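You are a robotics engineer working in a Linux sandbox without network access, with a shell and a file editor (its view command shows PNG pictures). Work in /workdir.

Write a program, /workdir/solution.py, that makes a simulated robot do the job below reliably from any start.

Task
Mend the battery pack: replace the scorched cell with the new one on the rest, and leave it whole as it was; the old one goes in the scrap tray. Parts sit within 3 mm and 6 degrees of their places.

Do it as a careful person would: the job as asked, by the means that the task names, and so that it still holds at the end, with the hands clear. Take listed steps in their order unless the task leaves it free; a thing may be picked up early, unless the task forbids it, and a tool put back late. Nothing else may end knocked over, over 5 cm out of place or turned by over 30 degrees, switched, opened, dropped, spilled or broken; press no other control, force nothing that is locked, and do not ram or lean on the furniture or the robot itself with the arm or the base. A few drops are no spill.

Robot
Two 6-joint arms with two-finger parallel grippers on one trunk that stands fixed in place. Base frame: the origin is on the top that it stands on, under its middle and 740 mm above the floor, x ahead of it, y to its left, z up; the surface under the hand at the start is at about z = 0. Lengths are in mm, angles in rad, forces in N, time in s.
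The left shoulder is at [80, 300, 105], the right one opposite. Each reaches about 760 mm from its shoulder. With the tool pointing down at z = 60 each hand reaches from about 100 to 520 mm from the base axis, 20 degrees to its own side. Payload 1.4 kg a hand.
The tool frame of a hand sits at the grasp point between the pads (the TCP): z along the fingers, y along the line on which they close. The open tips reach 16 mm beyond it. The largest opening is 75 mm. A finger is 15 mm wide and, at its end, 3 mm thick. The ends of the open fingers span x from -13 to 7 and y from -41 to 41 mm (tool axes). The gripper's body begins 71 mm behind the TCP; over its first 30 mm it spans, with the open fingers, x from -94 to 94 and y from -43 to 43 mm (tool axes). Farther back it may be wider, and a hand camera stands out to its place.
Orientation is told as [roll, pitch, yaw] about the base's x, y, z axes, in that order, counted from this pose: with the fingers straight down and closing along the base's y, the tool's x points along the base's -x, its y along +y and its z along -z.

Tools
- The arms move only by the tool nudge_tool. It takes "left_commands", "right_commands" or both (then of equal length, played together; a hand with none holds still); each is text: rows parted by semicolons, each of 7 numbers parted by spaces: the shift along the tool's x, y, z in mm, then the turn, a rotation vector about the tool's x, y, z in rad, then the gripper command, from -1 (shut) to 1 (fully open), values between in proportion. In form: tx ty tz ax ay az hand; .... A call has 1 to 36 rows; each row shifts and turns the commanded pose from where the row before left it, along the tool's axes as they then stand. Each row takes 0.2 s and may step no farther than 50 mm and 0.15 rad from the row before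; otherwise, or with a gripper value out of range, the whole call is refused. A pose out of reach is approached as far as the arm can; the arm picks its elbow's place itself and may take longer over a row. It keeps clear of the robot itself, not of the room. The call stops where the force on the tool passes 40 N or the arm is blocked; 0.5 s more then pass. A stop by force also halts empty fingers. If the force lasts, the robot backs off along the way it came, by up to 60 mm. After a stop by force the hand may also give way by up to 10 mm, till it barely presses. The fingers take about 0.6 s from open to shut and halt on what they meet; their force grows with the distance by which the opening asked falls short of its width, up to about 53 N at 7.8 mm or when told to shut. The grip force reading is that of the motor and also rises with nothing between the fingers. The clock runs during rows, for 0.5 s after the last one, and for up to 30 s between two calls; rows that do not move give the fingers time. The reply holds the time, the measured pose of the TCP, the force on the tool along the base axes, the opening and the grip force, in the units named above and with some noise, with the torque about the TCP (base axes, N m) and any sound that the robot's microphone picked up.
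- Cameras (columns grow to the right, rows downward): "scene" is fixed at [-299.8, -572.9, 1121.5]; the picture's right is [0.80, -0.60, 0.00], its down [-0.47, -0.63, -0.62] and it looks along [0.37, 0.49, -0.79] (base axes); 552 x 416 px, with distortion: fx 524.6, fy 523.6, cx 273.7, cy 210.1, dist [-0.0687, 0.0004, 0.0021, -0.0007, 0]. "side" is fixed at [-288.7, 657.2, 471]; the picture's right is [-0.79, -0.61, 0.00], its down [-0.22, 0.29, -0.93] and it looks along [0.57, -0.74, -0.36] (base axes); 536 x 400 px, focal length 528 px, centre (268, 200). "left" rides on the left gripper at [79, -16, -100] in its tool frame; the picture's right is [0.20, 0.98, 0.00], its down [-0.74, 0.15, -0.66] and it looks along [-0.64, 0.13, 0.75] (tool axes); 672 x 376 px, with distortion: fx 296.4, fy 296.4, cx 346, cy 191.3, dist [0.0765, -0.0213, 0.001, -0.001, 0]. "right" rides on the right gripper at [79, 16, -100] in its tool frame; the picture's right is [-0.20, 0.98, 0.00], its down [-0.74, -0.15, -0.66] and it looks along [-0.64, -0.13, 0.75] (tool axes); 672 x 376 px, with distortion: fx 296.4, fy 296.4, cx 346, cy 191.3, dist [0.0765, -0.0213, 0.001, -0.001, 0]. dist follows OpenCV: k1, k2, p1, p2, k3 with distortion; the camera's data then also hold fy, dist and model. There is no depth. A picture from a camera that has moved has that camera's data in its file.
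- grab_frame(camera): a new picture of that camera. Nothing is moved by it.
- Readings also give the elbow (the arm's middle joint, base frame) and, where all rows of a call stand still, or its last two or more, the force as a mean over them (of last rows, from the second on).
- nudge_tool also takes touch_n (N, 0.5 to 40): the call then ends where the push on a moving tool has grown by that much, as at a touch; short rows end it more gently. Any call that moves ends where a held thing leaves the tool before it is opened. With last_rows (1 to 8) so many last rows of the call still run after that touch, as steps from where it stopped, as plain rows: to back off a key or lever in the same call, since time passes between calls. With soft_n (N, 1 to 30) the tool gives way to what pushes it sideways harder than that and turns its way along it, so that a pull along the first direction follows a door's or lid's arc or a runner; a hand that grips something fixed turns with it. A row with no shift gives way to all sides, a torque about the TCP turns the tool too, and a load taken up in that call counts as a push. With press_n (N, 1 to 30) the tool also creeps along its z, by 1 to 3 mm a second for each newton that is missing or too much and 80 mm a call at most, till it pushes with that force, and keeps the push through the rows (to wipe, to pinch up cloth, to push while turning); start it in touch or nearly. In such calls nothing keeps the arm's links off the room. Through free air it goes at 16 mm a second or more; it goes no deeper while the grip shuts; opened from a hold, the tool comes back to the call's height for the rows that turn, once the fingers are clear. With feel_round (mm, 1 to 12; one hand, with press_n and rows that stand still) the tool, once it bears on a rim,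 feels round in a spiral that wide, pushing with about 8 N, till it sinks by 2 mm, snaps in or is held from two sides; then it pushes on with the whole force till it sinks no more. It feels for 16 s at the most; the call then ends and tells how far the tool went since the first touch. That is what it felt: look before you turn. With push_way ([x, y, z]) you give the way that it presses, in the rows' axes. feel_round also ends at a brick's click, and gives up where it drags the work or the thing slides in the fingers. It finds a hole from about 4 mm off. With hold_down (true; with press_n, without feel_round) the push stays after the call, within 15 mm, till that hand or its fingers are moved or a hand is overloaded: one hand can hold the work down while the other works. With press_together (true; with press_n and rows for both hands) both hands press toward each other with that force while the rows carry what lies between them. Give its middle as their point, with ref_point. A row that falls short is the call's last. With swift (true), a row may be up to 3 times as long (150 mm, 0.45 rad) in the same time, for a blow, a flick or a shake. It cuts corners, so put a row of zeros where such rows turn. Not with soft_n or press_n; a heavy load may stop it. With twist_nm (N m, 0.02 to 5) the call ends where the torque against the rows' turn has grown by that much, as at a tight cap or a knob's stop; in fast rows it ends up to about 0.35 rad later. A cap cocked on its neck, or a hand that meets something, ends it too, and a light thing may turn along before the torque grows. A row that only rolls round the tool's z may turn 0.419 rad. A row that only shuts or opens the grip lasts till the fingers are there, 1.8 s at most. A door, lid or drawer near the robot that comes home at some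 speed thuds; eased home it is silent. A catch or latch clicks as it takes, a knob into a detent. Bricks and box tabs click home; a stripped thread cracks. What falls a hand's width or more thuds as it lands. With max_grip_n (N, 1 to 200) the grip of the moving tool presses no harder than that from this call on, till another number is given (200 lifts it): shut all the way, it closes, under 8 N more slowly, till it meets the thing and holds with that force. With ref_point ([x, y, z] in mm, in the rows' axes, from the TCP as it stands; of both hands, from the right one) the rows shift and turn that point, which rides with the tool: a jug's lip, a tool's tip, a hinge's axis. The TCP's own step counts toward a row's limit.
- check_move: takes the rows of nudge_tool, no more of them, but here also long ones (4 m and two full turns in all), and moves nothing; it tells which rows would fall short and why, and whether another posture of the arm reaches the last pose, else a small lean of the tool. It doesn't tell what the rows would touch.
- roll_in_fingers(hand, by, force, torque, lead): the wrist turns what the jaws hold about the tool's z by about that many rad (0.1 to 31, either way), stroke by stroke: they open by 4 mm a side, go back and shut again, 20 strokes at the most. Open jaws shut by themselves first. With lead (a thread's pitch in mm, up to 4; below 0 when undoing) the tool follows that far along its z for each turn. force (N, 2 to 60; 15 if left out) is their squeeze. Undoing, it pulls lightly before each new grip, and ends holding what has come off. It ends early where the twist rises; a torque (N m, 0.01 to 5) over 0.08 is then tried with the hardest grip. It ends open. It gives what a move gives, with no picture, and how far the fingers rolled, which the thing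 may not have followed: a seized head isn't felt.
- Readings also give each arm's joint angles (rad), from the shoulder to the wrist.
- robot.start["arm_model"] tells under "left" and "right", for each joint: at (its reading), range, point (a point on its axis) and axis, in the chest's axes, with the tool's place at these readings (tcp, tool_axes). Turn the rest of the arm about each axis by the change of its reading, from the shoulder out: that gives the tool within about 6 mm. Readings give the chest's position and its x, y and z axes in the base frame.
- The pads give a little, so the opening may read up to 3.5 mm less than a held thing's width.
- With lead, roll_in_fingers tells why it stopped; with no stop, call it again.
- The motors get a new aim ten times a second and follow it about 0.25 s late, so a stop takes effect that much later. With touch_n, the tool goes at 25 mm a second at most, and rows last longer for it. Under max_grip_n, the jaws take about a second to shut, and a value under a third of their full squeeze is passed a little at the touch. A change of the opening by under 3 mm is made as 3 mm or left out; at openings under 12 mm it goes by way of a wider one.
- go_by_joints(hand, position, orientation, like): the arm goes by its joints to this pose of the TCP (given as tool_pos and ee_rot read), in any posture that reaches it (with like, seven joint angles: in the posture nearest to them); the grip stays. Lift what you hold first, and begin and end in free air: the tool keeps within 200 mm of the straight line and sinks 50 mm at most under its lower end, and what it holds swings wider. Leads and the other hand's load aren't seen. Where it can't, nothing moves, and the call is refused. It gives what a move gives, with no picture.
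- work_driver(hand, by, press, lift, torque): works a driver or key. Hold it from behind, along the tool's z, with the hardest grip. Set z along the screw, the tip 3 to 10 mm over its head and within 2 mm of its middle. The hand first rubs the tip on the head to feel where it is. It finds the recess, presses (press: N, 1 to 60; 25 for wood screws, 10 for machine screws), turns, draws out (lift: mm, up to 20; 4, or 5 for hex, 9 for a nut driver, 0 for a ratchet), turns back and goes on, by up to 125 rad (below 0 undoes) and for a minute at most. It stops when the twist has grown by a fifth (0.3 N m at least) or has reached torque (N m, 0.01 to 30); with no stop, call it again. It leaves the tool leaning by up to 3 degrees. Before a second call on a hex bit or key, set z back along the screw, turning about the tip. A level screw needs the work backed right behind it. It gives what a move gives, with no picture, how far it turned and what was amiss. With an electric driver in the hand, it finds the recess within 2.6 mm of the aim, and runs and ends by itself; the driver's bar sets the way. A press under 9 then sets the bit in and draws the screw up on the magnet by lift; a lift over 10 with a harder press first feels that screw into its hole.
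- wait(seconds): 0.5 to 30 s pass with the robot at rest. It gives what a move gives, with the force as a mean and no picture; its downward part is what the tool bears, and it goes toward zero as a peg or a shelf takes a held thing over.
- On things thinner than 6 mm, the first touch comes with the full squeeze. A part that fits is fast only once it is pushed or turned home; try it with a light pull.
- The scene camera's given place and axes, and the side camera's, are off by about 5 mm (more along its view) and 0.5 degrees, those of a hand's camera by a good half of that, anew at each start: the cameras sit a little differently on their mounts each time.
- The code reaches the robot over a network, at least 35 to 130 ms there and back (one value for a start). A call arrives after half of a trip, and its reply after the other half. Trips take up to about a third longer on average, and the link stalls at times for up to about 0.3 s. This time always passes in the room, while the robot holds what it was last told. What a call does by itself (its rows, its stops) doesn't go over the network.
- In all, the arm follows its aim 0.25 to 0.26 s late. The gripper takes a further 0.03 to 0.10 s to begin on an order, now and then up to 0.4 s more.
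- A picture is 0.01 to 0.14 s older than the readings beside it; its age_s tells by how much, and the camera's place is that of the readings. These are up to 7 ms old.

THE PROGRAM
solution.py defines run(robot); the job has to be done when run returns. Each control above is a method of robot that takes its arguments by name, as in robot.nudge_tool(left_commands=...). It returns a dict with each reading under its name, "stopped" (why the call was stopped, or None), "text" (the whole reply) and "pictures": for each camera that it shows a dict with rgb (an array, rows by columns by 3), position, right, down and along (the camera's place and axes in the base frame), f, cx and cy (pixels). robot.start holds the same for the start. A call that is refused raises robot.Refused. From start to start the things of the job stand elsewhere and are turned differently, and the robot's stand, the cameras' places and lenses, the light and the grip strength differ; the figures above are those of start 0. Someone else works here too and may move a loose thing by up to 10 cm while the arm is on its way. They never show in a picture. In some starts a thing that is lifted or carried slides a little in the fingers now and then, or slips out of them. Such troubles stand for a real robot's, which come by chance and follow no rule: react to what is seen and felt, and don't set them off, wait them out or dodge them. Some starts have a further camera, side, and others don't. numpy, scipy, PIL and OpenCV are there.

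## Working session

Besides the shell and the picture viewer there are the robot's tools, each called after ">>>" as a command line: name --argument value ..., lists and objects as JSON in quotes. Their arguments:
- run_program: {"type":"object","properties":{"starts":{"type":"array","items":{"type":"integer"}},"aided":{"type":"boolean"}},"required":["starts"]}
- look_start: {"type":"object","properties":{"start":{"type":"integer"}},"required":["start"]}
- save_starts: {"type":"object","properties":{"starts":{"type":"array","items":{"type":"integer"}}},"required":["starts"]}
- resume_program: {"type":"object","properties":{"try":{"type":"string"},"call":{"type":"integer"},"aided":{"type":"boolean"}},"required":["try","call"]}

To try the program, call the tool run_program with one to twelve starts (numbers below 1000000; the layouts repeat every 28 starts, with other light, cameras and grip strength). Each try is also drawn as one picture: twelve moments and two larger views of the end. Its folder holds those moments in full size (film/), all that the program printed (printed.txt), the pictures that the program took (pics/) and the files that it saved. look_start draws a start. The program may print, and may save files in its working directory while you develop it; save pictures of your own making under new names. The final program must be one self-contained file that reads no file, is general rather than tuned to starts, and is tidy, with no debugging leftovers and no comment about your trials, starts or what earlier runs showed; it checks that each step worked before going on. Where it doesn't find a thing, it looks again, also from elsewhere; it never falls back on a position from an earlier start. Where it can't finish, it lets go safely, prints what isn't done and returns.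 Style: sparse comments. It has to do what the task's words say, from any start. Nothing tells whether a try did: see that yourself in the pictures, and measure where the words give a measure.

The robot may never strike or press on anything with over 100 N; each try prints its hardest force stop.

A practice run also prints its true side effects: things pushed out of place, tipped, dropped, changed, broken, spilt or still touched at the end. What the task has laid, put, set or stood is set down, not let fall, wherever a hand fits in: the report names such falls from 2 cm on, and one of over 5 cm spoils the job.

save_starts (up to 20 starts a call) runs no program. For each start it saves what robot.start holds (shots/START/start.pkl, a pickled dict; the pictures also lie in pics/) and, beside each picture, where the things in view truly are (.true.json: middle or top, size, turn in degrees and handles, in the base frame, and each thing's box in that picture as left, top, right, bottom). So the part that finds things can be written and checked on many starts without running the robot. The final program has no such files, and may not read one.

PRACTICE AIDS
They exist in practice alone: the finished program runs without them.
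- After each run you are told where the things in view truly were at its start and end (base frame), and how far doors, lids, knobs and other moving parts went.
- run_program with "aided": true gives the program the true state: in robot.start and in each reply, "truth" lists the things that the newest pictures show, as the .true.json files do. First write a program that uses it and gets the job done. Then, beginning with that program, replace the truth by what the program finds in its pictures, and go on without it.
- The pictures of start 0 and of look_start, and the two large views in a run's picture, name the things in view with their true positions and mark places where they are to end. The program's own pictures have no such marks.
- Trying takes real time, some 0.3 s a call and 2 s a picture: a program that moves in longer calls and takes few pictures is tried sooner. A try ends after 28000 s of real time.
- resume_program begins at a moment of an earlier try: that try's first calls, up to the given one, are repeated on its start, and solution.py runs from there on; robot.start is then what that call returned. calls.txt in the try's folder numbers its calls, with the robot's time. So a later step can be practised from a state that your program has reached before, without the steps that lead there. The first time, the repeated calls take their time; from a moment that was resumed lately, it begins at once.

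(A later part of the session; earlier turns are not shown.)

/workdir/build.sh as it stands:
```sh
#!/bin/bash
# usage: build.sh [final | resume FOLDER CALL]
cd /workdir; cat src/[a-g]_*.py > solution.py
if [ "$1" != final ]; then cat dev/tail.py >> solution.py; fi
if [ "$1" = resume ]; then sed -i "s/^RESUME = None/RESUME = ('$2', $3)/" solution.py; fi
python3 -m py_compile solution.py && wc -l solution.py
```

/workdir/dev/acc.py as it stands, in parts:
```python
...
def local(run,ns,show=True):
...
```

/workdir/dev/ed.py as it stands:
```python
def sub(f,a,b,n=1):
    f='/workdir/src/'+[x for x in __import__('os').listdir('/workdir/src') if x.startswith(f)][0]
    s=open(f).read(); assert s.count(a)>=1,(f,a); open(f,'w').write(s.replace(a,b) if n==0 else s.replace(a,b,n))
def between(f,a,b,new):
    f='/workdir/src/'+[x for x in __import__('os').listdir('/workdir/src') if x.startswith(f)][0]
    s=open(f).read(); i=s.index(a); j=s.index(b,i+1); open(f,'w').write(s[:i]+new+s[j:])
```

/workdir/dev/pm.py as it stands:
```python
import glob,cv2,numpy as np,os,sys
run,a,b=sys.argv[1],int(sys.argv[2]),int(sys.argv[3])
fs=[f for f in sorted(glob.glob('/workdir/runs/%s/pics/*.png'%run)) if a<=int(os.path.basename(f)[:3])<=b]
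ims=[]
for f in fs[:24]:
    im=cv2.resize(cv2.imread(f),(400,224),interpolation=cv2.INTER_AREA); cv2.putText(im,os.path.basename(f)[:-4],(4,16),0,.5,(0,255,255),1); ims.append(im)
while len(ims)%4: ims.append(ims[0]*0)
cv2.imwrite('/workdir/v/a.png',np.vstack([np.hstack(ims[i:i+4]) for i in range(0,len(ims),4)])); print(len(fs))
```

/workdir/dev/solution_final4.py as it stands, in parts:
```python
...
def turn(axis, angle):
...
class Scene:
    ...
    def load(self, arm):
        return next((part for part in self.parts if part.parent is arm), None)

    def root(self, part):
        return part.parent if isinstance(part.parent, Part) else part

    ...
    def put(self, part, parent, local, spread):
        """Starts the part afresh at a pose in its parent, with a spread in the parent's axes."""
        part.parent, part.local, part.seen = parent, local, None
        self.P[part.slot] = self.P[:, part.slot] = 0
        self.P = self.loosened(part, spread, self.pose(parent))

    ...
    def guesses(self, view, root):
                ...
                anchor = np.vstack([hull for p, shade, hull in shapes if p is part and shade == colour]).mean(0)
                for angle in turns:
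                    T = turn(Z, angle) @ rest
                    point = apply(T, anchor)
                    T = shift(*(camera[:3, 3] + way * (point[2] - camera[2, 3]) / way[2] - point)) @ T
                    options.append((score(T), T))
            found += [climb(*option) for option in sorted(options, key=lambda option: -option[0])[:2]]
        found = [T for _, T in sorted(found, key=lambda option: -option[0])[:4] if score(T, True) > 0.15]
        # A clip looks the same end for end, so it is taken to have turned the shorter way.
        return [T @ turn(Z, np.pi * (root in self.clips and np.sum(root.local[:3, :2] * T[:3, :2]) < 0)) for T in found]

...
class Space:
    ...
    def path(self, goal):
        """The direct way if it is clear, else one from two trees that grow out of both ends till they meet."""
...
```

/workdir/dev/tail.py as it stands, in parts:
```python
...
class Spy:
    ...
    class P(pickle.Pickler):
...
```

```bash
cd /workdir && ls runs/049_start3021/pics | grep png | tr '\n' ' '; python3 dev/pm.py 049_start3021 240 400; cat src/d_parts.py
```

```text
000_left.png 000_right.png 000_scene.png 000_side.png 008_left.png 010_left.png 013_left.png 015_left.png 020_right.png 022_right.png 025_right.png 027_right.png 032_right.png 034_right.png 044_right.png 050_right.png 054_left.png 056_left.png 064_right.png 066_right.png 082_left.png 085_right.png 091_right.png 094_right.png 096_right.png 101_left.png 103_left.png 115_right.png 119_left.png 124_left.png 128_left.png 130_left.png 137_left.png 145_left.png 147_left.png 153_right.png 158_left.png 160_left.png 165_right.png 168_right.png 180_left.png 184_right.png 189_right.png 193_left.png 195_left.png 203_left.png 205_left.png 225_left.png 227_left.png 229_left.png 243_left.png 255_left.png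 260_left.png 262_left.png 272_left.png 274_left.png 279_left.png 290_right.png 292_right.png 294_right.png 296_right.png 298_right.png 301_left.png 303_left.png 314_left.png 319_left.png 323_right.png 325_right.png 331_right.png 333_right.png 340_right.png 351_right.png 353_right.png 362_right.png 366_left.png 368_left.png 379_left.png 382_right.png 384_right.png 391_right.png 397_right.png 399_right.png 401_right.png 32
# ---------------------------------------------------------------- parts

class Solid:
    """A box, or a rod along x, of one colour, with points and directions along its edges."""

    def __init__(self, colour, xs, ys, zs, rod=False):
        self.colour, self.rod = colour, rod
        self.low, self.high = np.sort(np.array([xs, ys, zs], float)).T
        self.middle, self.half = (self.low + self.high) / 2, (self.high - self.low) / 2
        self.hull = np.array(list(itertools.product(xs, ys, zs)) * 2, float)
        points, ways = [], []
        if rod:
            angles = np.arange(16) * np.pi / 8
            ring = np.c_[0 * angles, np.cos(angles), np.sin(angles)]
            points = [[x, 0, 0] + self.middle * [0, 1, 1] + ring * self.half[1] for x in xs]
            ways = [np.cross([1, 0, 0], ring)] * 2
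            self.hull = np.vstack(points)[::2]
        for axis in () if rod else np.flatnonzero(self.half > 1.4):
            for corner in self.hull[:8]:
                if corner[axis] == self.low[axis] and (self.half[Z] > 0.2 or corner[Z] == self.high[Z]):
                    points.append(self.along(corner, axis))
                    ways.append(0 * points[-1] + np.eye(3)[axis])
        self.points, self.ways = np.vstack(points), np.vstack(ways)

    def along(self, point, axis):
        count = int(2 * (2 * self.half[axis]) ** 0.65)
        line = np.tile(point, (count, 1))
        line[:, axis] = np.linspace(self.low[axis] + 1, self.high[axis] - 1, count)
        return line

    def edges(self, eye):
        _, y, z = eye - self.middle
        if not self.rod or np.hypot(y, z) <= self.half[1]:
            return self.points, self.ways
        angles = np.arctan2(z, y) + np.array([-1, 1]) * np.arccos(self.half[1] / np.hypot(y, z))
        sides = np.vstack([self.along(self.middle + self.half * [0, np.cos(a), np.sin(a)], X) for a in angles])
        return np.vstack([self.points, sides]), np.vstack([self.ways, 0 * sides + [1, 0, 0]])

    def depths(self, eye, ways):
        """How far along each ray from the eye the solid is met."""
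        ends = (np.array([self.low, self.high])[..., None] - eye[:, None]) / (ways + 1e-12)
        enter, leave = ends.min(0), ends.max(0)
        if self.rod:
            start, square = (eye - self.middle)[1:], ways[1] ** 2 + ways[2] ** 2 + 1e-12
            nearest = -(start @ ways[1:]) / square
            chord = nearest ** 2 - (start @ start - self.half[1] ** 2) / square
            chord = np.sign(chord) * np.sqrt(abs(chord))
            enter[1:], leave[1:] = nearest - chord, nearest + chord
        enter = enter.max(0)
        return np.where((enter <= leave.min(0)) & (enter > 0), enter, np.inf)


def both(half):
    return np.array([-half, half])


def cell_solids(colour, face=TABLE):
    """The wrap, the red band at the positive end, and the bare faces, which mirror what the cell lies on."""
    pieces = (colour, (-32.4, 26), 8.8), (RED, (26, 32.4), 8.9), (face, (-32.5, -31), 8.1), (face, (31, 32.5), 8.1)
    return [Solid(shade, xs, both(radius), both(radius), True) for shade, xs, radius in pieces]


SHELL = [Solid(DARK, both(148), both(17), (0, 5.8))] + [
    Solid(DARK, (142 * s, 145.5 * s), both(13.5), (0, 13.7)) for s in (-1, 1)] + [
    Solid(HIDDEN, (x - 4, x + 4), both(9.5), (2.5, 21.5), True) for x in range(-138, 139, 69)]
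PLUG = [Solid(DARK, both(24.3), (17, 30), (0, 8.6)), Solid(YELLOW, both(17.5), (21.5, 30.8), (3, 9.6))]
LID = [Solid(DARK, both(148), both(17), both(9.5)), Solid(WHITE, both(35.3), both(12.25), (9.7, 9.72))]
CLIP = [Solid(YELLOW, both(9.15), both(20.45), (10.7, 13.3))] + [
    Solid(YELLOW, both(9.15), (17.3 * s, 20.45 * s), (-13, 13.3)) for s in (-1, 1)]
TRAY = [Solid(RED, both(57), both(42), (0, 4))] + [
    Solid(RED, xs, ys, (2, 28)) for s in (-1, 1)
    for xs, ys in (((57 * s, 60 * s), both(43)), (both(58), (42 * s, 45 * s)))]
LID_SEAT = shift(z=15.5)
CLIP_SEATS = [shift(x, 0, 15) for x in (-104, 104)]
BAYS = [shift(x, 0, 12) for x in (-103.5, -34.5, 34.5, 103.5)]
CONTENTS = [Solid(HIDDEN, both(136), both(8.7), (3.3, 20.7), True)] + [
    Solid(TEAL, bay[0, 3] + both(26), both(8.8), (3.2, 20.8), True) for bay in BAYS]


class Part:
    """A rigid thing whose parent is the table (None), another part or an arm."""

    def __init__(self, name, solids, marks=(), rests=(np.eye(4),), blur=1.0, play=1.0, depth=4.0,
                 handle=np.eye(4), weight=0.0):
        self.name, self.solids, self.marks, self.rests = name, solids, marks, rests
        self.blur, self.play, self.depth, self.handle, self.weight = blur, np.array(play), depth, handle, weight
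        self.parent = self.local = self.seen = self.seat = None
        self.round, self.dropped = solids[0].rod, False
        self.hull = np.vstack([solid.hull for solid in solids])

    def lowest(self, T):
        return apply(T, self.hull)[:, 2].min()

    def resting(self, T):
        """The pose T, moved up or down onto the table."""
        return raised(T, -self.lowest(T))

    def flat(self, T):
        """The pose T, tipped onto the nearest face and laid on the table."""
        up = T[:3, abs(T[2, :3]).argmax()]
        tip = Rotation.align_vectors([0, 0, np.sign(up[2])], up)[0].as_rotvec()
        return self.resting(shift(*T[:3, 3]) @ twist(np.r_[0, 0, 0, tip]) @ shift(*-T[:3, 3]) @ T)

    def width(self, grasp):
        return np.ptp(apply(inverse(grasp), self.hull)[:, 1])

    def ends(self):
        return np.outer([-1, 1], [self.hull[:, 0].max(), 0, 0])
```

View /workdir/v/a.png

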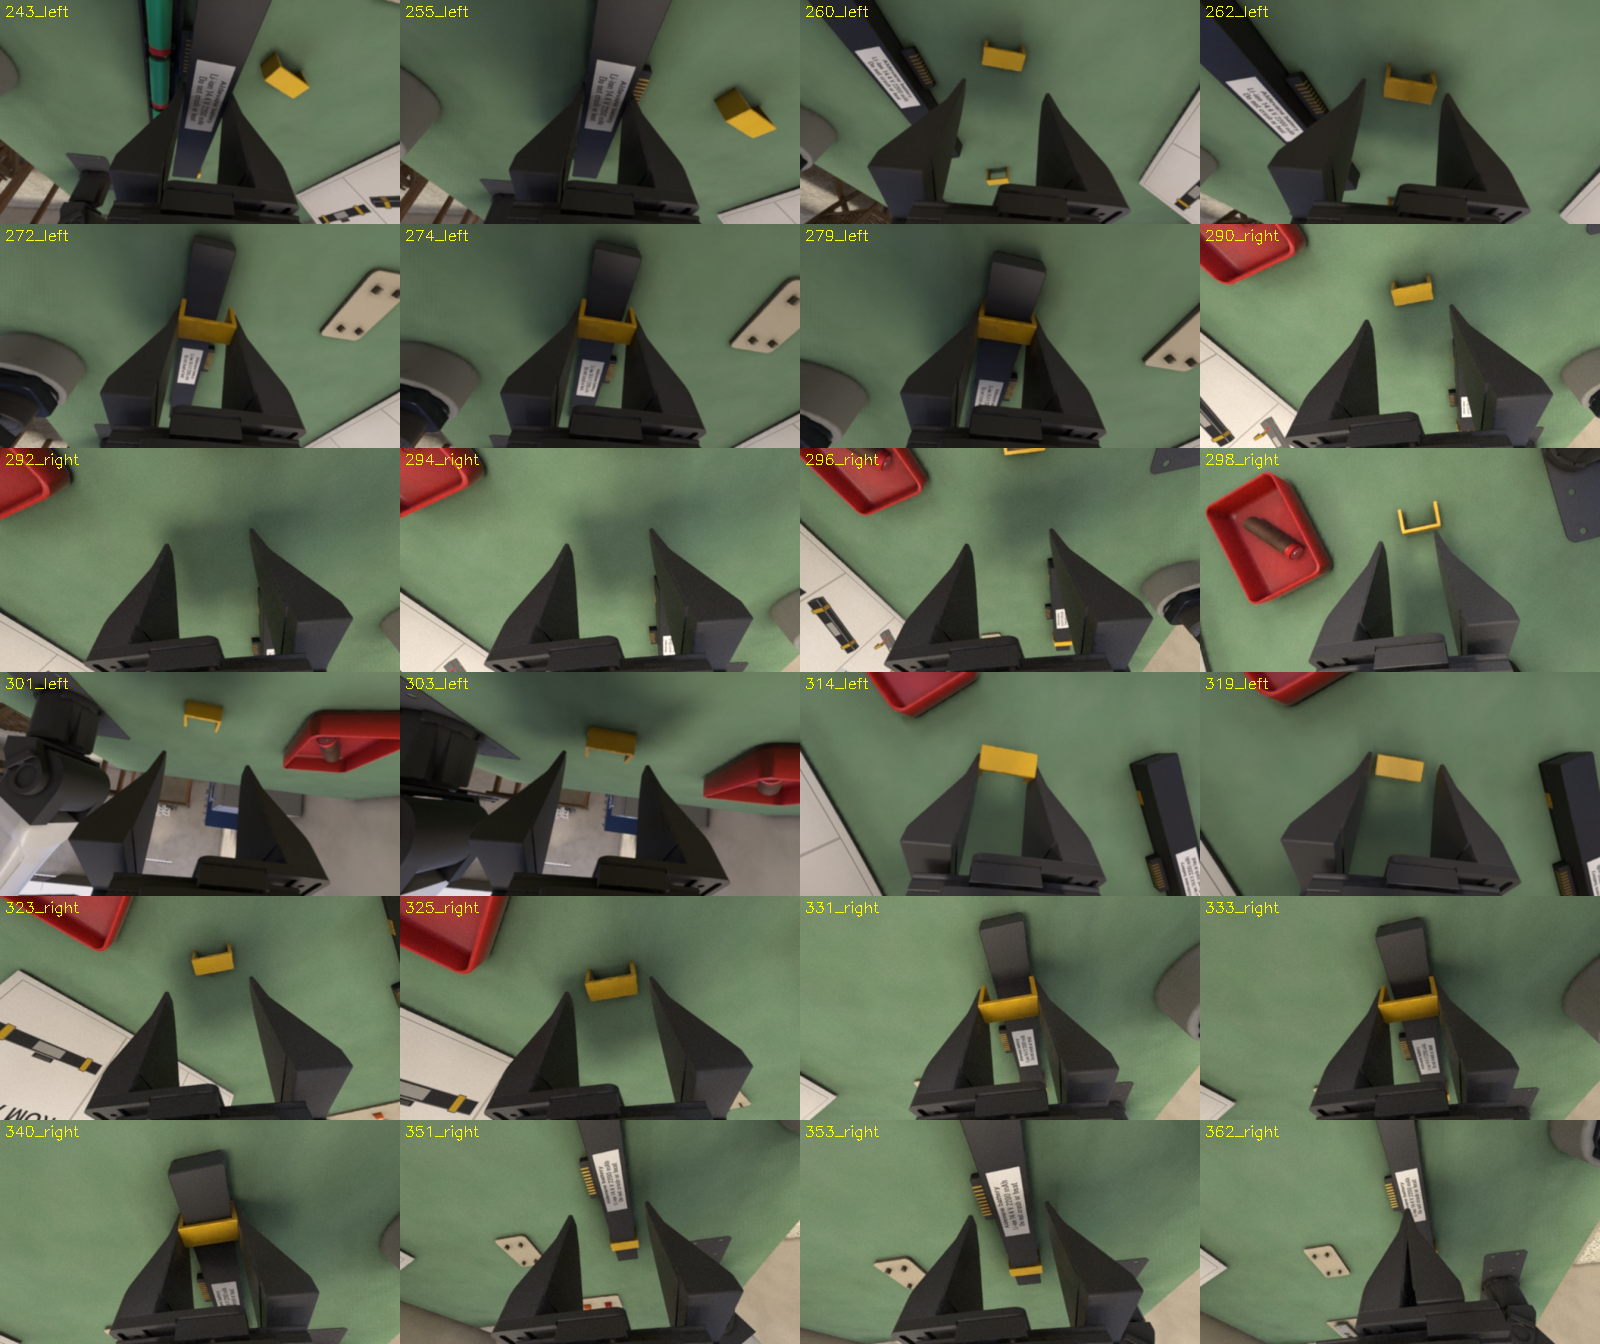

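```bash
cd /workdir && cat > dev/hd.py <<'E'
import glob,json,os,sys,numpy as np
for f in sorted(glob.glob('/workdir/runs/%s/pics/*t.json'%sys.argv[1])):
    d=json.load(open(f)); n=int(os.path.basename(f)[:3]); s=1 if 'right' in f else -1
    if not eval(sys.argv[2]): continue
    R=np.array([d['right'],d['down'],d['along']]).T
    M=np.array([[-0.20*s,0.98,0],[-0.74,-0.15*s,-0.66],[-0.64,-0.13*s,0.75]]).T
    T=R@M.T; p=np.array(d['position'])-T@[79,16*s,-100]
    print(n,'lr'[s>0],p.round(),'y heading %.0f'%np.degrees(np.arctan2(T[1,1],T[0,1])),'z',T[:,2].round(2))
E
python3 dev/hd.py 049_start3021 "30<n<126 or 258<n<345"
```

```text
32 r [199. -93.  99.] y heading -146 z [-0.08  0.11 -0.99]
34 r [194. -86.  51.] y heading -146 z [-0.08  0.12 -0.99]
44 r [194.  47.  73.] y heading 176 z [ 0.    0.15 -0.99]
50 r [194.  50.  71.] y heading 176 z [ 0.    0.15 -0.99]
54 l [217.  74. 107.] y heading 70 z [-0.15 -0.46 -0.87]
56 l [198.  44.  52.] y heading 69 z [-0.15 -0.46 -0.87]
64 r [194. -81.  93.] y heading 175 z [ 0.    0.27 -0.96]
66 r [191. -64.  48.] y heading 176 z [-0.    0.28 -0.96]
82 l [200.  56.  67.] y heading 70 z [-0.17 -0.46 -0.87]
85 r [ 254. -193.   66.] y heading 176 z [ 0.    0.29 -0.96]
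91 r [ 253. -195.   62.] y heading 176 z [-0.01  0.28 -0.96]
94 r [199.  49. 110.] y heading 104 z [-0.12  0.32 -0.94]
96 r [195.  71.  57.] y heading 104 z [-0.11  0.32 -0.94]
101 l [199. 202.  93.] y heading -179 z [ 0.03 -0.52 -0.86]
103 l [196. 172.  45.] y heading -178 z [ 0.01 -0.52 -0.85]
115 r [198.  62.  69.] y heading 104 z [-0.12  0.3  -0.95]
119 l [320.  51.  65.] y heading 159 z [-0.18 -0.5  -0.85]
124 l [315.  50.  62.] y heading 159 z [-0.2  -0.51 -0.84]
260 l [316.  42.  93.] y heading -22 z [ 0.04 -0.04 -1.  ]
262 l [312.  46.  44.] y heading -21 z [ 0.03 -0.02 -1.  ]
272 l [193. 147.  72.] y heading 1 z [ 0.04 -0.03 -1.  ]
274 l [192. 146.  55.] y heading 1 z [ 0.02 -0.01 -1.  ]
279 l [192. 147.  29.] y heading 1 z [ 0.02 -0.   -1.  ]
290 r [ 255. -194.   91.] y heading 176 z [ 0.02 -0.01 -1.  ]
292 r [ 253. -190.   43.] y heading 176 z [ 0.01  0.   -1.  ]
294 r [ 252. -191.   63.] y heading 176 z [ 0. -0. -1.]
296 r [ 253. -220.  128.] y heading 176 z [ 0.01 -0.   -1.  ]
298 r [ 241. -235.   78.] y heading 170 z [-0.08 -0.63 -0.77]
301 l [ 234. -215.  103.] y heading -7 z [-0.07 -0.67 -0.74]
303 l [ 221. -257.   54.] y heading -6 z [-0.06 -0.67 -0.74]
314 l [ 358. -155.   84.] y heading 151 z [-0.23 -0.51 -0.83]
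319 l [ 355. -154.   58.] y heading 151 z [-0.26 -0.48 -0.83]
323 r [ 356. -154.   93.] y heading 145 z [ 0.01 -0.01 -1.  ]
325 r [ 356. -151.   44.] y heading 145 z [ 0.01 -0.01 -1.  ]
331 r [194. -54.  65.] y heading 176 z [-0.01 -0.   -1.  ]
333 r [192. -55.  52.] y heading 176 z [-0.01  0.01 -1.  ]
340 r [192. -55.  26.] y heading 176 z [-0.01  0.   -1.  ]
```

```bash
cd /workdir && python3 - <<'E'
exec(open('/workdir/dev/ed.py').read())
sub('d',"self.parent = self.local = self.seen = self.seat = None","self.parent = self.local = self.laid = self.seen = self.seat = None")
sub('e',"""        part.parent, part.local, part.seen = parent, local, None
        self.P[part.slot] = self.P[:, part.slot] = 0""","""        part.laid = local if part.parent else part.laid
        part.parent, part.local, part.seen = parent, local, None
        self.P[part.slot] = self.P[:, part.slot] = 0""")
sub('e',"""        # A clip looks the same end for end, so it is taken to have turned the shorter way.
        return [T @ turn(Z, np.pi * (root in self.clips and np.sum(root.local[:3, :2] * T[:3, :2]) < 0)) for T in found]""",
"""        if root in self.clips:
            # A clip looks the same end for end, so its long axis is taken to have turned the shorter way.
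            found = [T @ turn(Z, np.pi * (np.sum(root.laid[:3, :2] * T[:3, :2] * [0.1, 1]) < 0)) for T in found]
        return found""")
E
./build.sh; sed -n 120,140p dev/tail.py; cat dev/n.sh
```

```text
2079 solution.py
            if s.scene.pose(part)[2, 3] < 30: arm.line(raised(arm.pose(), 25), 12, free=False)
            arm.opening = min(arm.width + 14, 75); arm.send([], still=3); arm.opening = 0; arm.send([], still=4)
    Job.take = take2
def run(robot):
    global SPY
    if SLIPS: slip_hook()
    np.set_printoptions(precision=2, suppress=True, linewidth=200)
    SPY = Spy(robot); instrument()
    try:
        if RESUME:
            folder, SPY.n = RESUME; SPY.start = pickle.load(open('/workdir/runs/%s/start.pkl' % folder, 'rb'))
            job = Job(SPY); thaw(pickle.load(gzip.open('/workdir/runs/%s/step_%03d.pkl' % RESUME, 'rb')), job, SPY)
            pickle.dump(SPY.start, open('start.pkl', 'wb')); job.work()
        else:
            pickle.dump(robot.start, open('start.pkl', 'wb')); Job(SPY).run()
    except Exception:
        print(traceback.format_exc()[-900:])
    finally:
        open('notes.txt', 'w').write('\n'.join(NOTES) + '\n'); pickle.dump(SPY.log, open('calls.pkl', 'wb'))
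#!/bin/bash
# n.sh RUNFOLDER FROM TO
awk -v a=$2 -v b=$3 '$1>=a && $1<=b' /workdir/runs/$1/notes.txt | grep -v " descend\| find \| STEP\| hover" | sed 's/  */ /g; s/\[ /[/g; s/ [0-9.]*s $//' | cut -c1-${4:-150}
```

>>> run_program --starts '[3016,3017,3021,3007,3011,3014]' --aided true

```text
start 3016: the program ran to its end; ended at 645 s after 312 calls; force stops 0; side effects: none; picture: runs/053_start3016/film.png
truly, at the start (base frame, mm): battery shell middle [482.0, 85.0, 8.0], turned -91.0 degrees; cell middle [253.0, 189.0, 12.0], turned 0.0 degrees; battery lid middle [475.0, 85.0, 15.0], turned -91.0 degrees; lid clip middle [478.0, 189.0, 15.0], turned -91.0 degrees; lid clip middle [473.0, -19.0, 15.0], turned -91.0 degrees; scrap tray top [236.0, -136.0, 4.0], turned -137.0 degrees; orange keycap middle [331.0, 422.0, 12.0], turned -90.0 degrees; red keycap middle [273.0, 422.0, 12.0], turned -90.0 degrees; rest middle [290.0, 152.0, 7.0], turned -109.0 degrees; thumb nut middle [390.0, 480.0, 12.0], turned 0.0 degrees; switch plate middle [450.0, 480.0, 16.0], turned -90.0 degrees; keycap board middle [365.0, 480.0, 7.0], turned -90.0 degrees; purple keycap middle [331.0, 480.0, 12.0], turned -90.0 degrees; blue keycap middle [273.0, 480.0, 12.0], turned -90.0 degrees; scrap tray middle [236.0, -136.0, 14.0], turned -137.0 degrees; green keycap middle [331.0, 538.0, 12.0], turned -90.0 degrees
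truly, at the end (base frame, mm): battery shell middle [480.0, 82.0, 8.0], turned -92.0 degrees; cell middle [473.0, 48.0, 12.0], turned -92.0 degrees; battery lid middle [473.0, 82.0, 15.0], turned -92.0 degrees; lid clip middle [477.0, 186.0, 15.0], turned -92.0 degrees; lid clip middle [470.0, -22.0, 15.0], turned -92.0 degrees; scorched cell middle [238.0, -140.0, 13.0], turned 72.0 degrees; scrap tray top [236.0, -136.0, 4.0], turned -137.0 degrees; red keycap middle [273.0, 422.0, 12.0], turned -90.0 degrees; orange keycap middle [331.0, 422.0, 12.0], turned -90.0 degrees; rest middle [290.0, 152.0, 7.0], turned -109.0 degrees; scrap tray middle [236.0, -136.0, 14.0], turned -137.0 degrees
Could not take out the scorched cell this time: the scorched cell sits too tight.
The pack is mended.

start 3017: the program ran to its end; ended at 650 s after 338 calls; force stops 0; side effects: none; picture: runs/053_start3017/film.png
truly, at the start (base frame, mm): battery shell middle [376.0, 57.0, 8.0], turned 174.0 degrees; cell middle [653.0, -138.0, 9.0], turned -141.0 degrees; battery lid middle [377.0, 64.0, 15.0], turned 174.0 degrees; lid clip middle [480.0, 52.0, 15.0], turned 174.0 degrees; lid clip middle [274.0, 75.0, 15.0], turned 174.0 degrees; scrap tray top [350.0, -98.0, 4.0], turned 155.0 degrees; leaflet middle [558.0, -295.0, 133.0], turned 179.0 degrees; scrap tray middle [350.0, -98.0, 14.0], turned 155.0 degrees
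truly, at the end (base frame, mm): battery shell middle [374.0, 56.0, 8.0], turned 174.0 degrees; cell middle [340.0, 67.0, 12.0], turned 174.0 degrees; battery lid middle [375.0, 63.0, 15.0], turned 174.0 degrees; lid clip middle [478.0, 51.0, 15.0], turned 173.0 degrees; lid clip middle [271.0, 75.0, 15.0], turned 173.0 degrees; scorched cell middle [353.0, -100.0, 13.0], turned 94.0 degrees; scrap tray top [350.0, -98.0, 4.0], turned 155.0 degrees
Could not take off a clip this time: the right hand was held up.
The pack is mended.

start 3021: the program ran to its end; ended at 810 s after 393 calls; force stops 0; side effects: none; picture: runs/053_start3021/film.png
truly, at the start (base frame, mm): battery shell middle [199.0, -76.0, 8.0], turned -52.0 degrees; cell middle [288.0, 212.0, 9.0], turned 111.0 degrees; battery lid middle [194.0, -80.0, 15.0], turned -52.0 degrees; lid clip middle [130.0, 2.0, 15.0], turned -52.0 degrees; lid clip middle [259.0, -161.0, 15.0], turned -52.0 degrees; scrap tray top [397.0, -297.0, 4.0], turned -80.0 degrees; scrap tray middle [397.0, -297.0, 14.0], turned -80.0 degrees; rest middle [370.0, 160.0, 7.0], turned -90.0 degrees; orange keycap middle [331.0, 422.0, 12.0], turned -90.0 degrees; red keycap middle [273.0, 422.0, 12.0], turned -90.0 degrees; thumb nut middle [390.0, 480.0, 12.0], turned 0.0 degrees; switch plate middle [450.0, 480.0, 16.0], turned -90.0 degrees; keycap board middle [365.0, 480.0, 7.0], turned -90.0 degrees; purple keycap middle [331.0, 480.0, 12.0], turned -90.0 degrees; blue keycap middle [273.0, 480.0, 12.0], turned -90.0 degrees; green keycap middle [331.0, 538.0, 12.0], turned -90.0 degrees
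truly, at the end (base frame, mm): battery shell middle [197.0, -77.0, 8.0], turned -52.0 degrees; cell middle [214.0, -109.0, 12.0], turned -52.0 degrees; battery lid middle [192.0, -81.0, 15.0], turned -52.0 degrees; lid clip middle [128.0, 0.0, 15.0], turned -52.0 degrees; lid clip middle [257.0, -163.0, 15.0], turned -52.0 degrees; scorched cell middle [397.0, -298.0, 13.0], turned 131.0 degrees; scrap tray top [397.0, -297.0, 4.0], turned -80.0 degrees; red keycap middle [273.0, 422.0, 12.0], turned -90.0 degrees
Could not put the clip aside this time: the left hand lost its load.
The pack is mended.

start 3007: the program ran to its end; ended at 659 s after 321 calls; force stops 0; side effects: none; picture: runs/053_start3007/film.png
truly, at the start (base frame, mm): battery shell middle [415.0, 174.0, 8.0], turned -66.0 degrees; cell middle [189.0, 244.0, 9.0], turned 92.0 degrees; battery lid middle [409.0, 172.0, 15.0], turned -66.0 degrees; lid clip middle [366.0, 266.0, 15.0], turned -66.0 degrees; lid clip middle [452.0, 77.0, 15.0], turned -66.0 degrees; scrap tray top [454.0, -89.0, 4.0], turned -103.0 degrees; rest middle [370.0, 460.0, 7.0], turned -90.0 degrees; leaflet middle [629.0, 238.0, 133.0], turned -90.0 degrees; scrap tray middle [454.0, -89.0, 14.0], turned -103.0 degrees
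truly, at the end (base frame, mm): battery shell middle [414.0, 174.0, 8.0], turned -66.0 degrees; cell middle [421.0, 140.0, 12.0], turned -66.0 degrees; battery lid middle [408.0, 171.0, 15.0], turned -66.0 degrees; lid clip middle [366.0, 266.0, 15.0], turned -67.0 degrees; lid clip middle [450.0, 76.0, 15.0], turned -66.0 degrees; scorched cell middle [453.0, -90.0, 13.0], turned -74.0 degrees; scrap tray top [456.0, -88.0, 4.0], turned -103.0 degrees
Could not put in the new cell this time: the left hand lost its load.
Could not put on a clip this time: the pack is not where it was.
Could not put on a clip this time: the pack is not where it was.
Could not put on a clip this time: the pack is not where it was.
The pack is mended.

start 3011: the program ran to its end; ended at 709 s after 346 calls; force stops 0; side effects: none; picture: runs/053_start3011/film.png
truly, at the start (base frame, mm): battery shell middle [276.0, -232.0, 8.0], turned -114.0 degrees; cell middle [279.0, -13.0, 9.0], turned 153.0 degrees; battery lid middle [270.0, -229.0, 15.0], turned -114.0 degrees; lid clip middle [312.0, -134.0, 15.0], turned -114.0 degrees; lid clip middle [228.0, -324.0, 15.0], turned -114.0 degrees; scrap tray top [354.0, -490.0, 4.0], turned -106.0 degrees; orange keycap middle [331.0, 322.0, 12.0], turned -90.0 degrees; thumb nut middle [390.0, 380.0, 12.0], turned 0.0 degrees; switch plate middle [450.0, 380.0, 16.0], turned -90.0 degrees; keycap board middle [365.0, 380.0, 7.0], turned -90.0 degrees; purple keycap middle [331.0, 380.0, 12.0], turned -90.0 degrees; leaflet middle [548.0, -220.0, 133.0], turned -89.0 degrees; red keycap middle [273.0, 322.0, 12.0], turned -90.0 degrees; blue keycap middle [273.0, 380.0, 12.0], turned -90.0 degrees;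 green keycap middle [331.0, 438.0, 12.0], turned -90.0 degrees; yellow keycap middle [273.0, 438.0, 12.0], turned -90.0 degrees
truly, at the end (base frame, mm): battery shell middle [275.0, -233.0, 8.0], turned -114.0 degrees; cell middle [255.0, -262.0, 12.0], turned -114.0 degrees; battery lid middle [269.0, -230.0, 15.0], turned -114.0 degrees; lid clip middle [311.0, -136.0, 15.0], turned -114.0 degrees; lid clip middle [227.0, -326.0, 15.0], turned -114.0 degrees; scorched cell middle [354.0, -490.0, 13.0], turned -135.0 degrees; red keycap middle [273.0, 322.0, 12.0], turned -90.0 degrees; blue keycap middle [273.0, 380.0, 12.0], turned -90.0 degrees; orange keycap middle [331.0, 322.0, 12.0], turned -90.0 degrees
Could not put in the new cell this time: the new cell is not where it was.
The pack is mended.

start 3014: the program ran to its end; ended at 874 s after 438 calls; force stops 0; side effects: none; picture: runs/053_start3014/film.png
truly, at the start (base frame, mm): battery shell middle [332.0, -132.0, 8.0], turned -143.0 degrees; cell middle [426.0, 155.0, 9.0], turned -25.0 degrees; battery lid middle [328.0, -127.0, 15.0], turned -143.0 degrees; lid clip middle [411.0, -64.0, 15.0], turned -143.0 degrees; lid clip middle [245.0, -189.0, 15.0], turned -143.0 degrees; scrap tray top [353.0, -374.0, 4.0], turned 31.0 degrees; orange keycap middle [331.0, 322.0, 12.0], turned -90.0 degrees; thumb nut middle [390.0, 380.0, 12.0], turned 0.0 degrees; switch plate middle [450.0, 380.0, 16.0], turned -90.0 degrees; keycap board middle [365.0, 380.0, 7.0], turned -90.0 degrees; scrap tray middle [353.0, -374.0, 14.0], turned 31.0 degrees; purple keycap middle [331.0, 380.0, 12.0], turned -90.0 degrees; red keycap middle [273.0, 322.0, 12.0], turned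 -90.0 degrees; blue keycap middle [273.0, 380.0, 12.0], turned -90.0 degrees; green keycap middle [331.0, 438.0, 12.0], turned -90.0 degrees; yellow keycap middle [273.0, 438.0, 12.0], turned -90.0 degrees
truly, at the end (base frame, mm): battery shell middle [330.0, -131.0, 8.0], turned -143.0 degrees; battery lid middle [326.0, -125.0, 15.0], turned -143.0 degrees; lid clip middle [409.0, -63.0, 15.0], turned -143.0 degrees; lid clip middle [243.0, -188.0, 15.0], turned -143.0 degrees; scorched cell middle [353.0, -373.0, 13.0], turned -120.0 degrees; scrap tray top [353.0, -374.0, 4.0], turned 31.0 degrees; red keycap middle [273.0, 322.0, 12.0], turned -90.0 degrees; blue keycap middle [273.0, 380.0, 12.0], turned -90.0 degrees; orange keycap middle [331.0, 322.0, 12.0], turned -90.0 degrees
Could not put on a clip this time: the clip has to be reached another way.
Could not put on a clip this time: something lies under the clip.
Could not put on a clip this time: no grasp takes the clip to its place.
The pack is mended.
```

```bash
cd /workdir && for r in 3007 3014 3017 3016; do echo == $r; grep -n SETBACK runs/053_start$r/notes.txt | cut -c1-100; done; n=$(grep "SETBACK the pack is not" runs/053_start3007/notes.txt | head -1 | awk '{print $1}'); dev/n.sh 053_start3007 $((n-12)) $((n+32)) 170
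```

```text
== 3007
167:162 377.5 SETBACK the left hand lost its load
239:235 493.5 SETBACK the pack is not where it was
247:241 513.1 SETBACK the pack is not where it was
255:247 532.7 SETBACK the pack is not where it was
== 3014
216:216 451.5 SETBACK the clip has to be reached another way
235:233 489.8 SETBACK something lies under the clip
301:291 591.3 SETBACK no grasp takes the clip to its place
== 3017
76: 82 215.2 SETBACK the right hand was held up
== 3016
141:139 331.0 SETBACK the left arm came too near the rest of the robot
144:140 331.8 SETBACK the left arm came too near the rest of the robot
147:141 332.7 SETBACK the left arm came too near the rest of the robot
150:142 333.6 SETBACK the left arm came too near the rest of the robot
153:143 334.4 SETBACK the left arm came too near the rest of the robot
155:143 334.4 SETBACK the scorched cell sits too tight
223 470.7 grip l 47 47.2
224 472.7 pick clip pack .
225 476.9 close_on right clip T(1,-0,10|-0,t8) 62.9
227 481.9 look r clip OK [-0.7 2. 0.7] [0.3 0.2 -0.1] scra 1.00; scor 0.66; clip 0.93 0.2s cli(-6,-3,-0|-1)
229 484.4 look r clip OK [0. -0.3 0.6] [-0.1 0. 0. ] scra 0.88; clip 0.95 0.2s cli(-6,-3,-0|-1)
230 485.8 settle True [-0.2 0.3 0. ] [-0.2 -0. -0.3]
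231 487.6 settle True [0.2 -0.2 2.2] [-0.3 -0.1 -0. ]
232 489.1 grip r 0 40.0
235 493.5 look r pack MISS [0.1 1.6 -0.9] [0.4 -0. -0. ] clip 0.86; scra 0.91; scor 0.63 0.3s lid(-3,-0,1|-1) cli(-5,-1,-0|-1)
235 493.5 SETBACK the pack is not where it was
235 493.5 recover
235 493.5 withdraw
238 503.5 look l pack OK [1.2 -0.8 -0.1] [-0.1 -0.1 0.5] conn+lid 0.95; scra 0.90 0.2s lid(-3,0,1|-1)
241 513.1 look r pack MISS [-0. -0.5 0.2] [-0.1 -0. -0. ] clip 0.91; scra 0.63; scor 0.70 0.2s lid(-3,0,1|-1) cli(-5,-1,0|-0)
241 513.1 SETBACK the pack is not where it was
241 513.1 recover
241 513.1 withdraw
244 523.1 look l pack OK [0.1 0.2 -0.1] [-0. -0. -0.1] conn+lid 0.97; scra 0.90 0.2s lid(-3,0,1|-1)
247 532.7 look r pack MISS [-0. -0.3 0. ] [-0. -0. -0.] clip 0.91; scra 0.69; scor 0.71 0.2s lid(-3,0,1|-1) cli(-6,-2,0|-1)
247 532.7 SETBACK the pack is not where it was
247 532.7 recover
247 532.7 withdraw
250 542.9 look l pack OK [-0.4 0.1 0.1] [-0. 0. 0.] conn+lid 0.93; scra 0.90 0.2s lid(-3,0,1|-0)
253 552.5 look r pack OK [0.2 0.6 0.3] [0. -0. 0.] clip 0.90; lid 0.86; scra 0.73; scor 0.69 0.2s lid(-4,-0,1|-0) cli(-6,-2,-1|-1)
255 554.4 look r pack OK [0.8 -0.2 0.3] [-0.1 -0.1 0. ] clip 0.88; lid 0.86; scra 0.61; scor 0.65 0.2s lid(-4,0,1|-0) cli(-5,-2,-1|-1)
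255 554.4 settle True [1.6 -2.1 -0.7] [-0.1 -0.2 0.3]
255 554.4 lower right clip T(-104,0,15|0,t0) 22 7
261 561.1 settle True [-0.2 -0. -0.5] [0.2 0.4 0.3]
263 564.7 misfit [-0.5 -0.2 4.8 -0.5 -0.3 4.9]
264 564.7 look r pack OK [-0.3 0. -0.5] [0.1 0.1 0. ] clip 0.92; lid 1.00; scra 0.73; scor 0.56 0.2s lid(-5,0,1|-0) cli(-6,-2,-0|-1)
265 566.1 settle True [-0.5 -0.2 -0.4] [0.4 0.6 -0. ]
265 566.1 press_in right clip T(-104,0,15|0,t0) 35
267 568.8 push r -12 [293.8 -108. 25.5] F [0. 1. 12.] other z 434.8 [-0. -2. 1.]
```

```bash
cd /workdir && python3 - <<'E'
import cv2,numpy as np
ims=[cv2.resize(cv2.imread('runs/053_start3007/ov_%03d.jpg'%n),(780,436)) for n in (235,241,247,253)]
cv2.imwrite('v/a.png',np.vstack([np.hstack(ims[:2]),np.hstack(ims[2:])]))
E
cat dev/rv.py; cat src/c_view.py
```

```text
# helpers to look into a run
import sys,glob,pickle,os,time
sys.path.insert(0,'/workdir/dev')
for f in sorted(glob.glob('/workdir/src/[a-g]_*.py')): exec(compile(open(f).read(),f,'exec'))
exec(open('/workdir/dev/tail.py').read())
from mont import mont
np.set_printoptions(precision=2,suppress=True,linewidth=200)
def folder(run): return sorted(glob.glob('/workdir/runs/%s*'%run),key=len)[0]
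def calls(run): return {n:(k,kw,out) for n,k,kw,out in pickle.load(open(folder(run)+'/calls.pkl','rb'))}
class Fake:
    class Refused(Exception): pass
    def __init__(s,st): s.start=st
def blank(run): R=Fake(pickle.load(open(folder(run)+'/start.pkl','rb'))); return Job(R)
def at_look(run,n):
    J=blank(run); st,name,pic,tr=pickle.load(gzip.open(folder(run)+'/look_%03d.pkl'%n,'rb')); thaw(st,J,J.robot); a=J.arms[name=='right']
    return J,J.scene,View(pic,a),tr
def at_step(run,n):
    J=blank(run); thaw(pickle.load(gzip.open(folder(run)+'/step_%03d.pkl'%n,'rb')),J,J.robot); return J
def ovs(run,ns,cols=2,sc=1): mont([cv2.imread(folder(run)+'/ov_%03d.jpg'%n)[...,::-1] for n in ns],'/workdir/v/a.png',cols,sc)
if __name__=='__main__' and len(sys.argv)>2: ns=eval(sys.argv[2]); ovs(sys.argv[1],ns,2 if len(ns)<=6 else 3,1 if len(ns)<=6 else .7)
def extra(o): return [l[:330] for l in o['text'].split('\n') if not l.startswith(('left_','right_','chest','t:'))]
def replay(run):
    """aim (as the rows add up from the last known pose) and reading per call"""
    C=calls(run); J=blank(run)
    for n,(k,kw,o) in C.items():
        if k=='nudge_tool' or k=='go_by_joints': yield n,k,kw,o,J.arms[('right_commands' in kw) or kw.get('hand')=='right']
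def truth_at(run,n,words=('cell','clip','batt','tray')):
    tr=pickle.load(gzip.open(folder(run)+'/look_%03d.pkl'%n,'rb'))[3] or []
    return [(t['name'],t['centre'],t.get('yaw'),t.get('tilt')) for t in tr if 'centre' in t and any(w in t['name'] for w in words)]
# ---------------------------------------------------------------- pictures

TABLE, DARK, YELLOW, WHITE, TEAL, RED, BROWN, HIDDEN = range(8)
PALETTE = np.array([[90, 125, 90], [55, 52, 58], [205, 160, 60], [200, 195, 190],
                    [50, 160, 115], [170, 50, 50], [100, 65, 50]], np.float32)
SHADING = np.array([0.17, 0.17, 0.4, 0.1, 0.4, 0.4, 0.3])
WIDTH, HEIGHT, FOCUS, SUN_BLUR = 672, 376, 296.4, 25
CENTRE = np.array([335.5, 187.5])
# Outlines of the fingers and the gripper's body in the right camera, shut and fully open, from the centre.
HAND_OUTLINES = [
    ([(-5, -40), (-1, -39), (12, -3), (75, 81), (85, 109), (85, 190), (-10, 190), (-10, 157), (-10, 57), (-8, -16)],
     [(79, -57), (86, -55), (112, -20), (233, 70), (251, 97), (200, 190), (120, 190), (120, 157), (97, 57), (80, -31)]),
    ([(-3, -40), (-7, -39), (-20, -1), (-75, 89), (-100, 190), (5, 190), (5, 135), (0, -16)],
     [(-81, -25), (-87, -24), (-105, 14), (-185, 99), (-230, 190), (-60, 190), (-62, 135), (-73, -1)]),
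    ([(-95, 135), (-20, 128), (20, 124), (135, 113), (160, 190), (-100, 190)],
     [(-225, 155), (-20, 130), (20, 126), (150, 120), (160, 190), (-230, 190)])]


def project(points):
    return points[..., :2] / np.maximum(points[..., 2:], 1.0) * FOCUS + CENTRE


def rays(pixels):
    return np.concatenate([(pixels - CENTRE) / FOCUS, np.ones_like(pixels[..., :1])], -1)


def tones(rgb):
    """Two hues and, with less weight, the brightness."""
    r, g, b = np.moveaxis(np.log(rgb + 6), -1, 0)
    return np.stack([g - r, g - b, 0.3 * np.log(rgb.mean(-1) + 6)], -1)


def contrast(first, second):
    """The mix of red, green and blue that tells two colours apart best, however they are shaded."""
    shades = PALETTE[[first, second]] * SHADING[[first, second], None]
    return np.linalg.solve(shades.T @ shades + 20 ** 2 * np.eye(3), PALETTE[second] - PALETTE[first])


TONES = tones(PALETTE)
CONTRASTS = np.array([[contrast(a, b) for b in range(HIDDEN)] for a in range(HIDDEN)])


class View:
    """A hand camera's picture, undistorted, evened out by the table's colour and sorted into colours."""

    def __init__(self, picture, arm):
        self.arm, self.q, self.gap, self.width = arm, arm.q, arm.gap, arm.width
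        lens = np.array([[picture['f'], 0, picture['cx'] - 0.5],
                         [0, picture.get('fy', picture['f']), picture['cy'] - 0.5], [0, 0, 1]])
        pinhole = np.array([[FOCUS, 0, CENTRE[0]], [0, FOCUS, CENTRE[1]], [0, 0, 1]])
        maps = cv2.initUndistortRectifyMap(lens, np.array(picture.get('dist', [0] * 5), float), None, pinhole,
                                           (WIDTH, HEIGHT), cv2.CV_32FC1)
        raw = np.asarray(picture['rgb'], np.float32)
        rgb = cv2.GaussianBlur(cv2.remap(raw, *maps, cv2.INTER_LINEAR), (0, 0), 0.7)
        self.border = cv2.remap(np.ones(raw.shape[:2], np.float32), *maps, cv2.INTER_LINEAR) < 0.99
        r, g, b = np.moveaxis(rgb, -1, 0)
        green = (g > 1.06 * r) & (g < 1.9 * r) & (g > 1.08 * b) & (g > 30)
        if green.mean() > 0.04:
            arm.gain = PALETTE[TABLE] / np.median(rgb[green], 0)
        rgb *= arm.gain
        light = np.dstack([green * np.log(rgb[..., 1] / PALETTE[TABLE, 1] + 0.01), green])
        light = cv2.GaussianBlur(light.astype(np.float32), (0, 0), SUN_BLUR)
        self.rgb = rgb / np.exp(light[..., :1] / (light[..., 1:] + 0.01)).clip(1)
        smooth = tones(cv2.GaussianBlur(self.rgb, (0, 0), 0.8))
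        self.colours = np.argmin([norm(smooth - tone) for tone in TONES], 0).astype(np.uint8)
        self.colours[(self.colours == TABLE) & (smooth[..., 0] < 0.17)] = WHITE
        shadow = np.uint8((self.rgb[..., 1] < 80) & (smooth[..., 0] > 0.2))
        self.shadow = cv2.dilate(cv2.erode(shadow, np.ones((3, 3), np.uint8)), np.ones((7, 7), np.uint8))

    def hide(self, spheres, slip):
        """Blanks out the own hand, displaced by `slip` pixels, and spheres given in the camera's axes."""
        mask = self.border.astype(np.uint8)
        for shut, wide in HAND_OUTLINES:
            outline = np.add(shut, np.subtract(wide, shut) * self.width / 75) * [-self.arm.side, 1]
            cv2.fillPoly(mask, [np.int32(np.round(outline + CENTRE + slip))], 1)
        mask = cv2.dilate(mask, np.ones((7, 7), np.uint8))
        for *centre, radius in spheres:
            if centre[2] > radius and norm(centre[:2]) < 2.5 * centre[2]:
                stretch = (norm(centre) / centre[2]) ** 0.5
                cv2.circle(mask, project(np.array(centre)).astype(int).tolist(),
                           int(FOCUS * (radius + 2) / centre[2] * stretch), 1, -1)
        self.colours[mask > 0] = HIDDEN

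    def colour_at(self, pixels):
        u, v = np.moveaxis(np.round(pixels), -1, 0)
        inside = (u >= 2) & (u < WIDTH - 2) & (v >= 2) & (v < HEIGHT - 2)
        return np.where(inside, self.colours[(v * inside).astype(int), (u * inside).astype(int)], HIDDEN)

    def in_shadow(self, pixels):
        return cv2.remap(self.shadow, pixels[None].astype(np.float32), None, cv2.INTER_NEAREST)[0] > 0

    def crossings(self, pixels, normals, sides, reach):
        """Along each normal, the best places where the expected two colours meet, and how well they do."""
        steps = np.arange(-2 * reach - 6, 2 * reach + 7) / 2
        lines = (pixels[:, None] + steps[:, None] * normals[:, None]).astype(np.float32)
        rgb = cv2.remap(self.rgb, lines, None, cv2.INTER_LINEAR, borderMode=cv2.BORDER_REPLICATE)
        slope = np.einsum('nsk,nk->ns', rgb[:, 7:-3] - rgb[:, 3:-7], CONTRASTS[sides[:, 0], sides[:, 1]]).clip(0)
        before, here, after = slope[:, :-2], slope[:, 1:-1], slope[:, 2:]
        tone, (first, second) = tones(rgb), TONES[sides.T][:, :, None]
        apart = second - first
        low, high = tone[:, 1:-11], tone[:, 11:-1]
        change = np.sum((high - low) * apart, -1) / norm(apart) ** 2
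        misfit = np.maximum(norm(low - first), norm(high - second)) / norm(apart)
        score = np.clip(4 * change - 1, 0, 1) * np.clip(3 - 3 * misfit, 0, 1) * ((here >= before) & (here > after))
        score *= (self.colour_at(lines[:, 6:-6]) != HIDDEN) * here / ndimage.maximum_filter1d(here + 1e-6, 9, 1)
        places = steps[6:-6] + 0.25 * (before - after) / np.minimum(before - 2 * here + after, -1e-6)
        best = np.argsort(-score, 1)[:, :4]
        return np.take_along_axis(places, best, 1), np.take_along_axis(score, best, 1)
```

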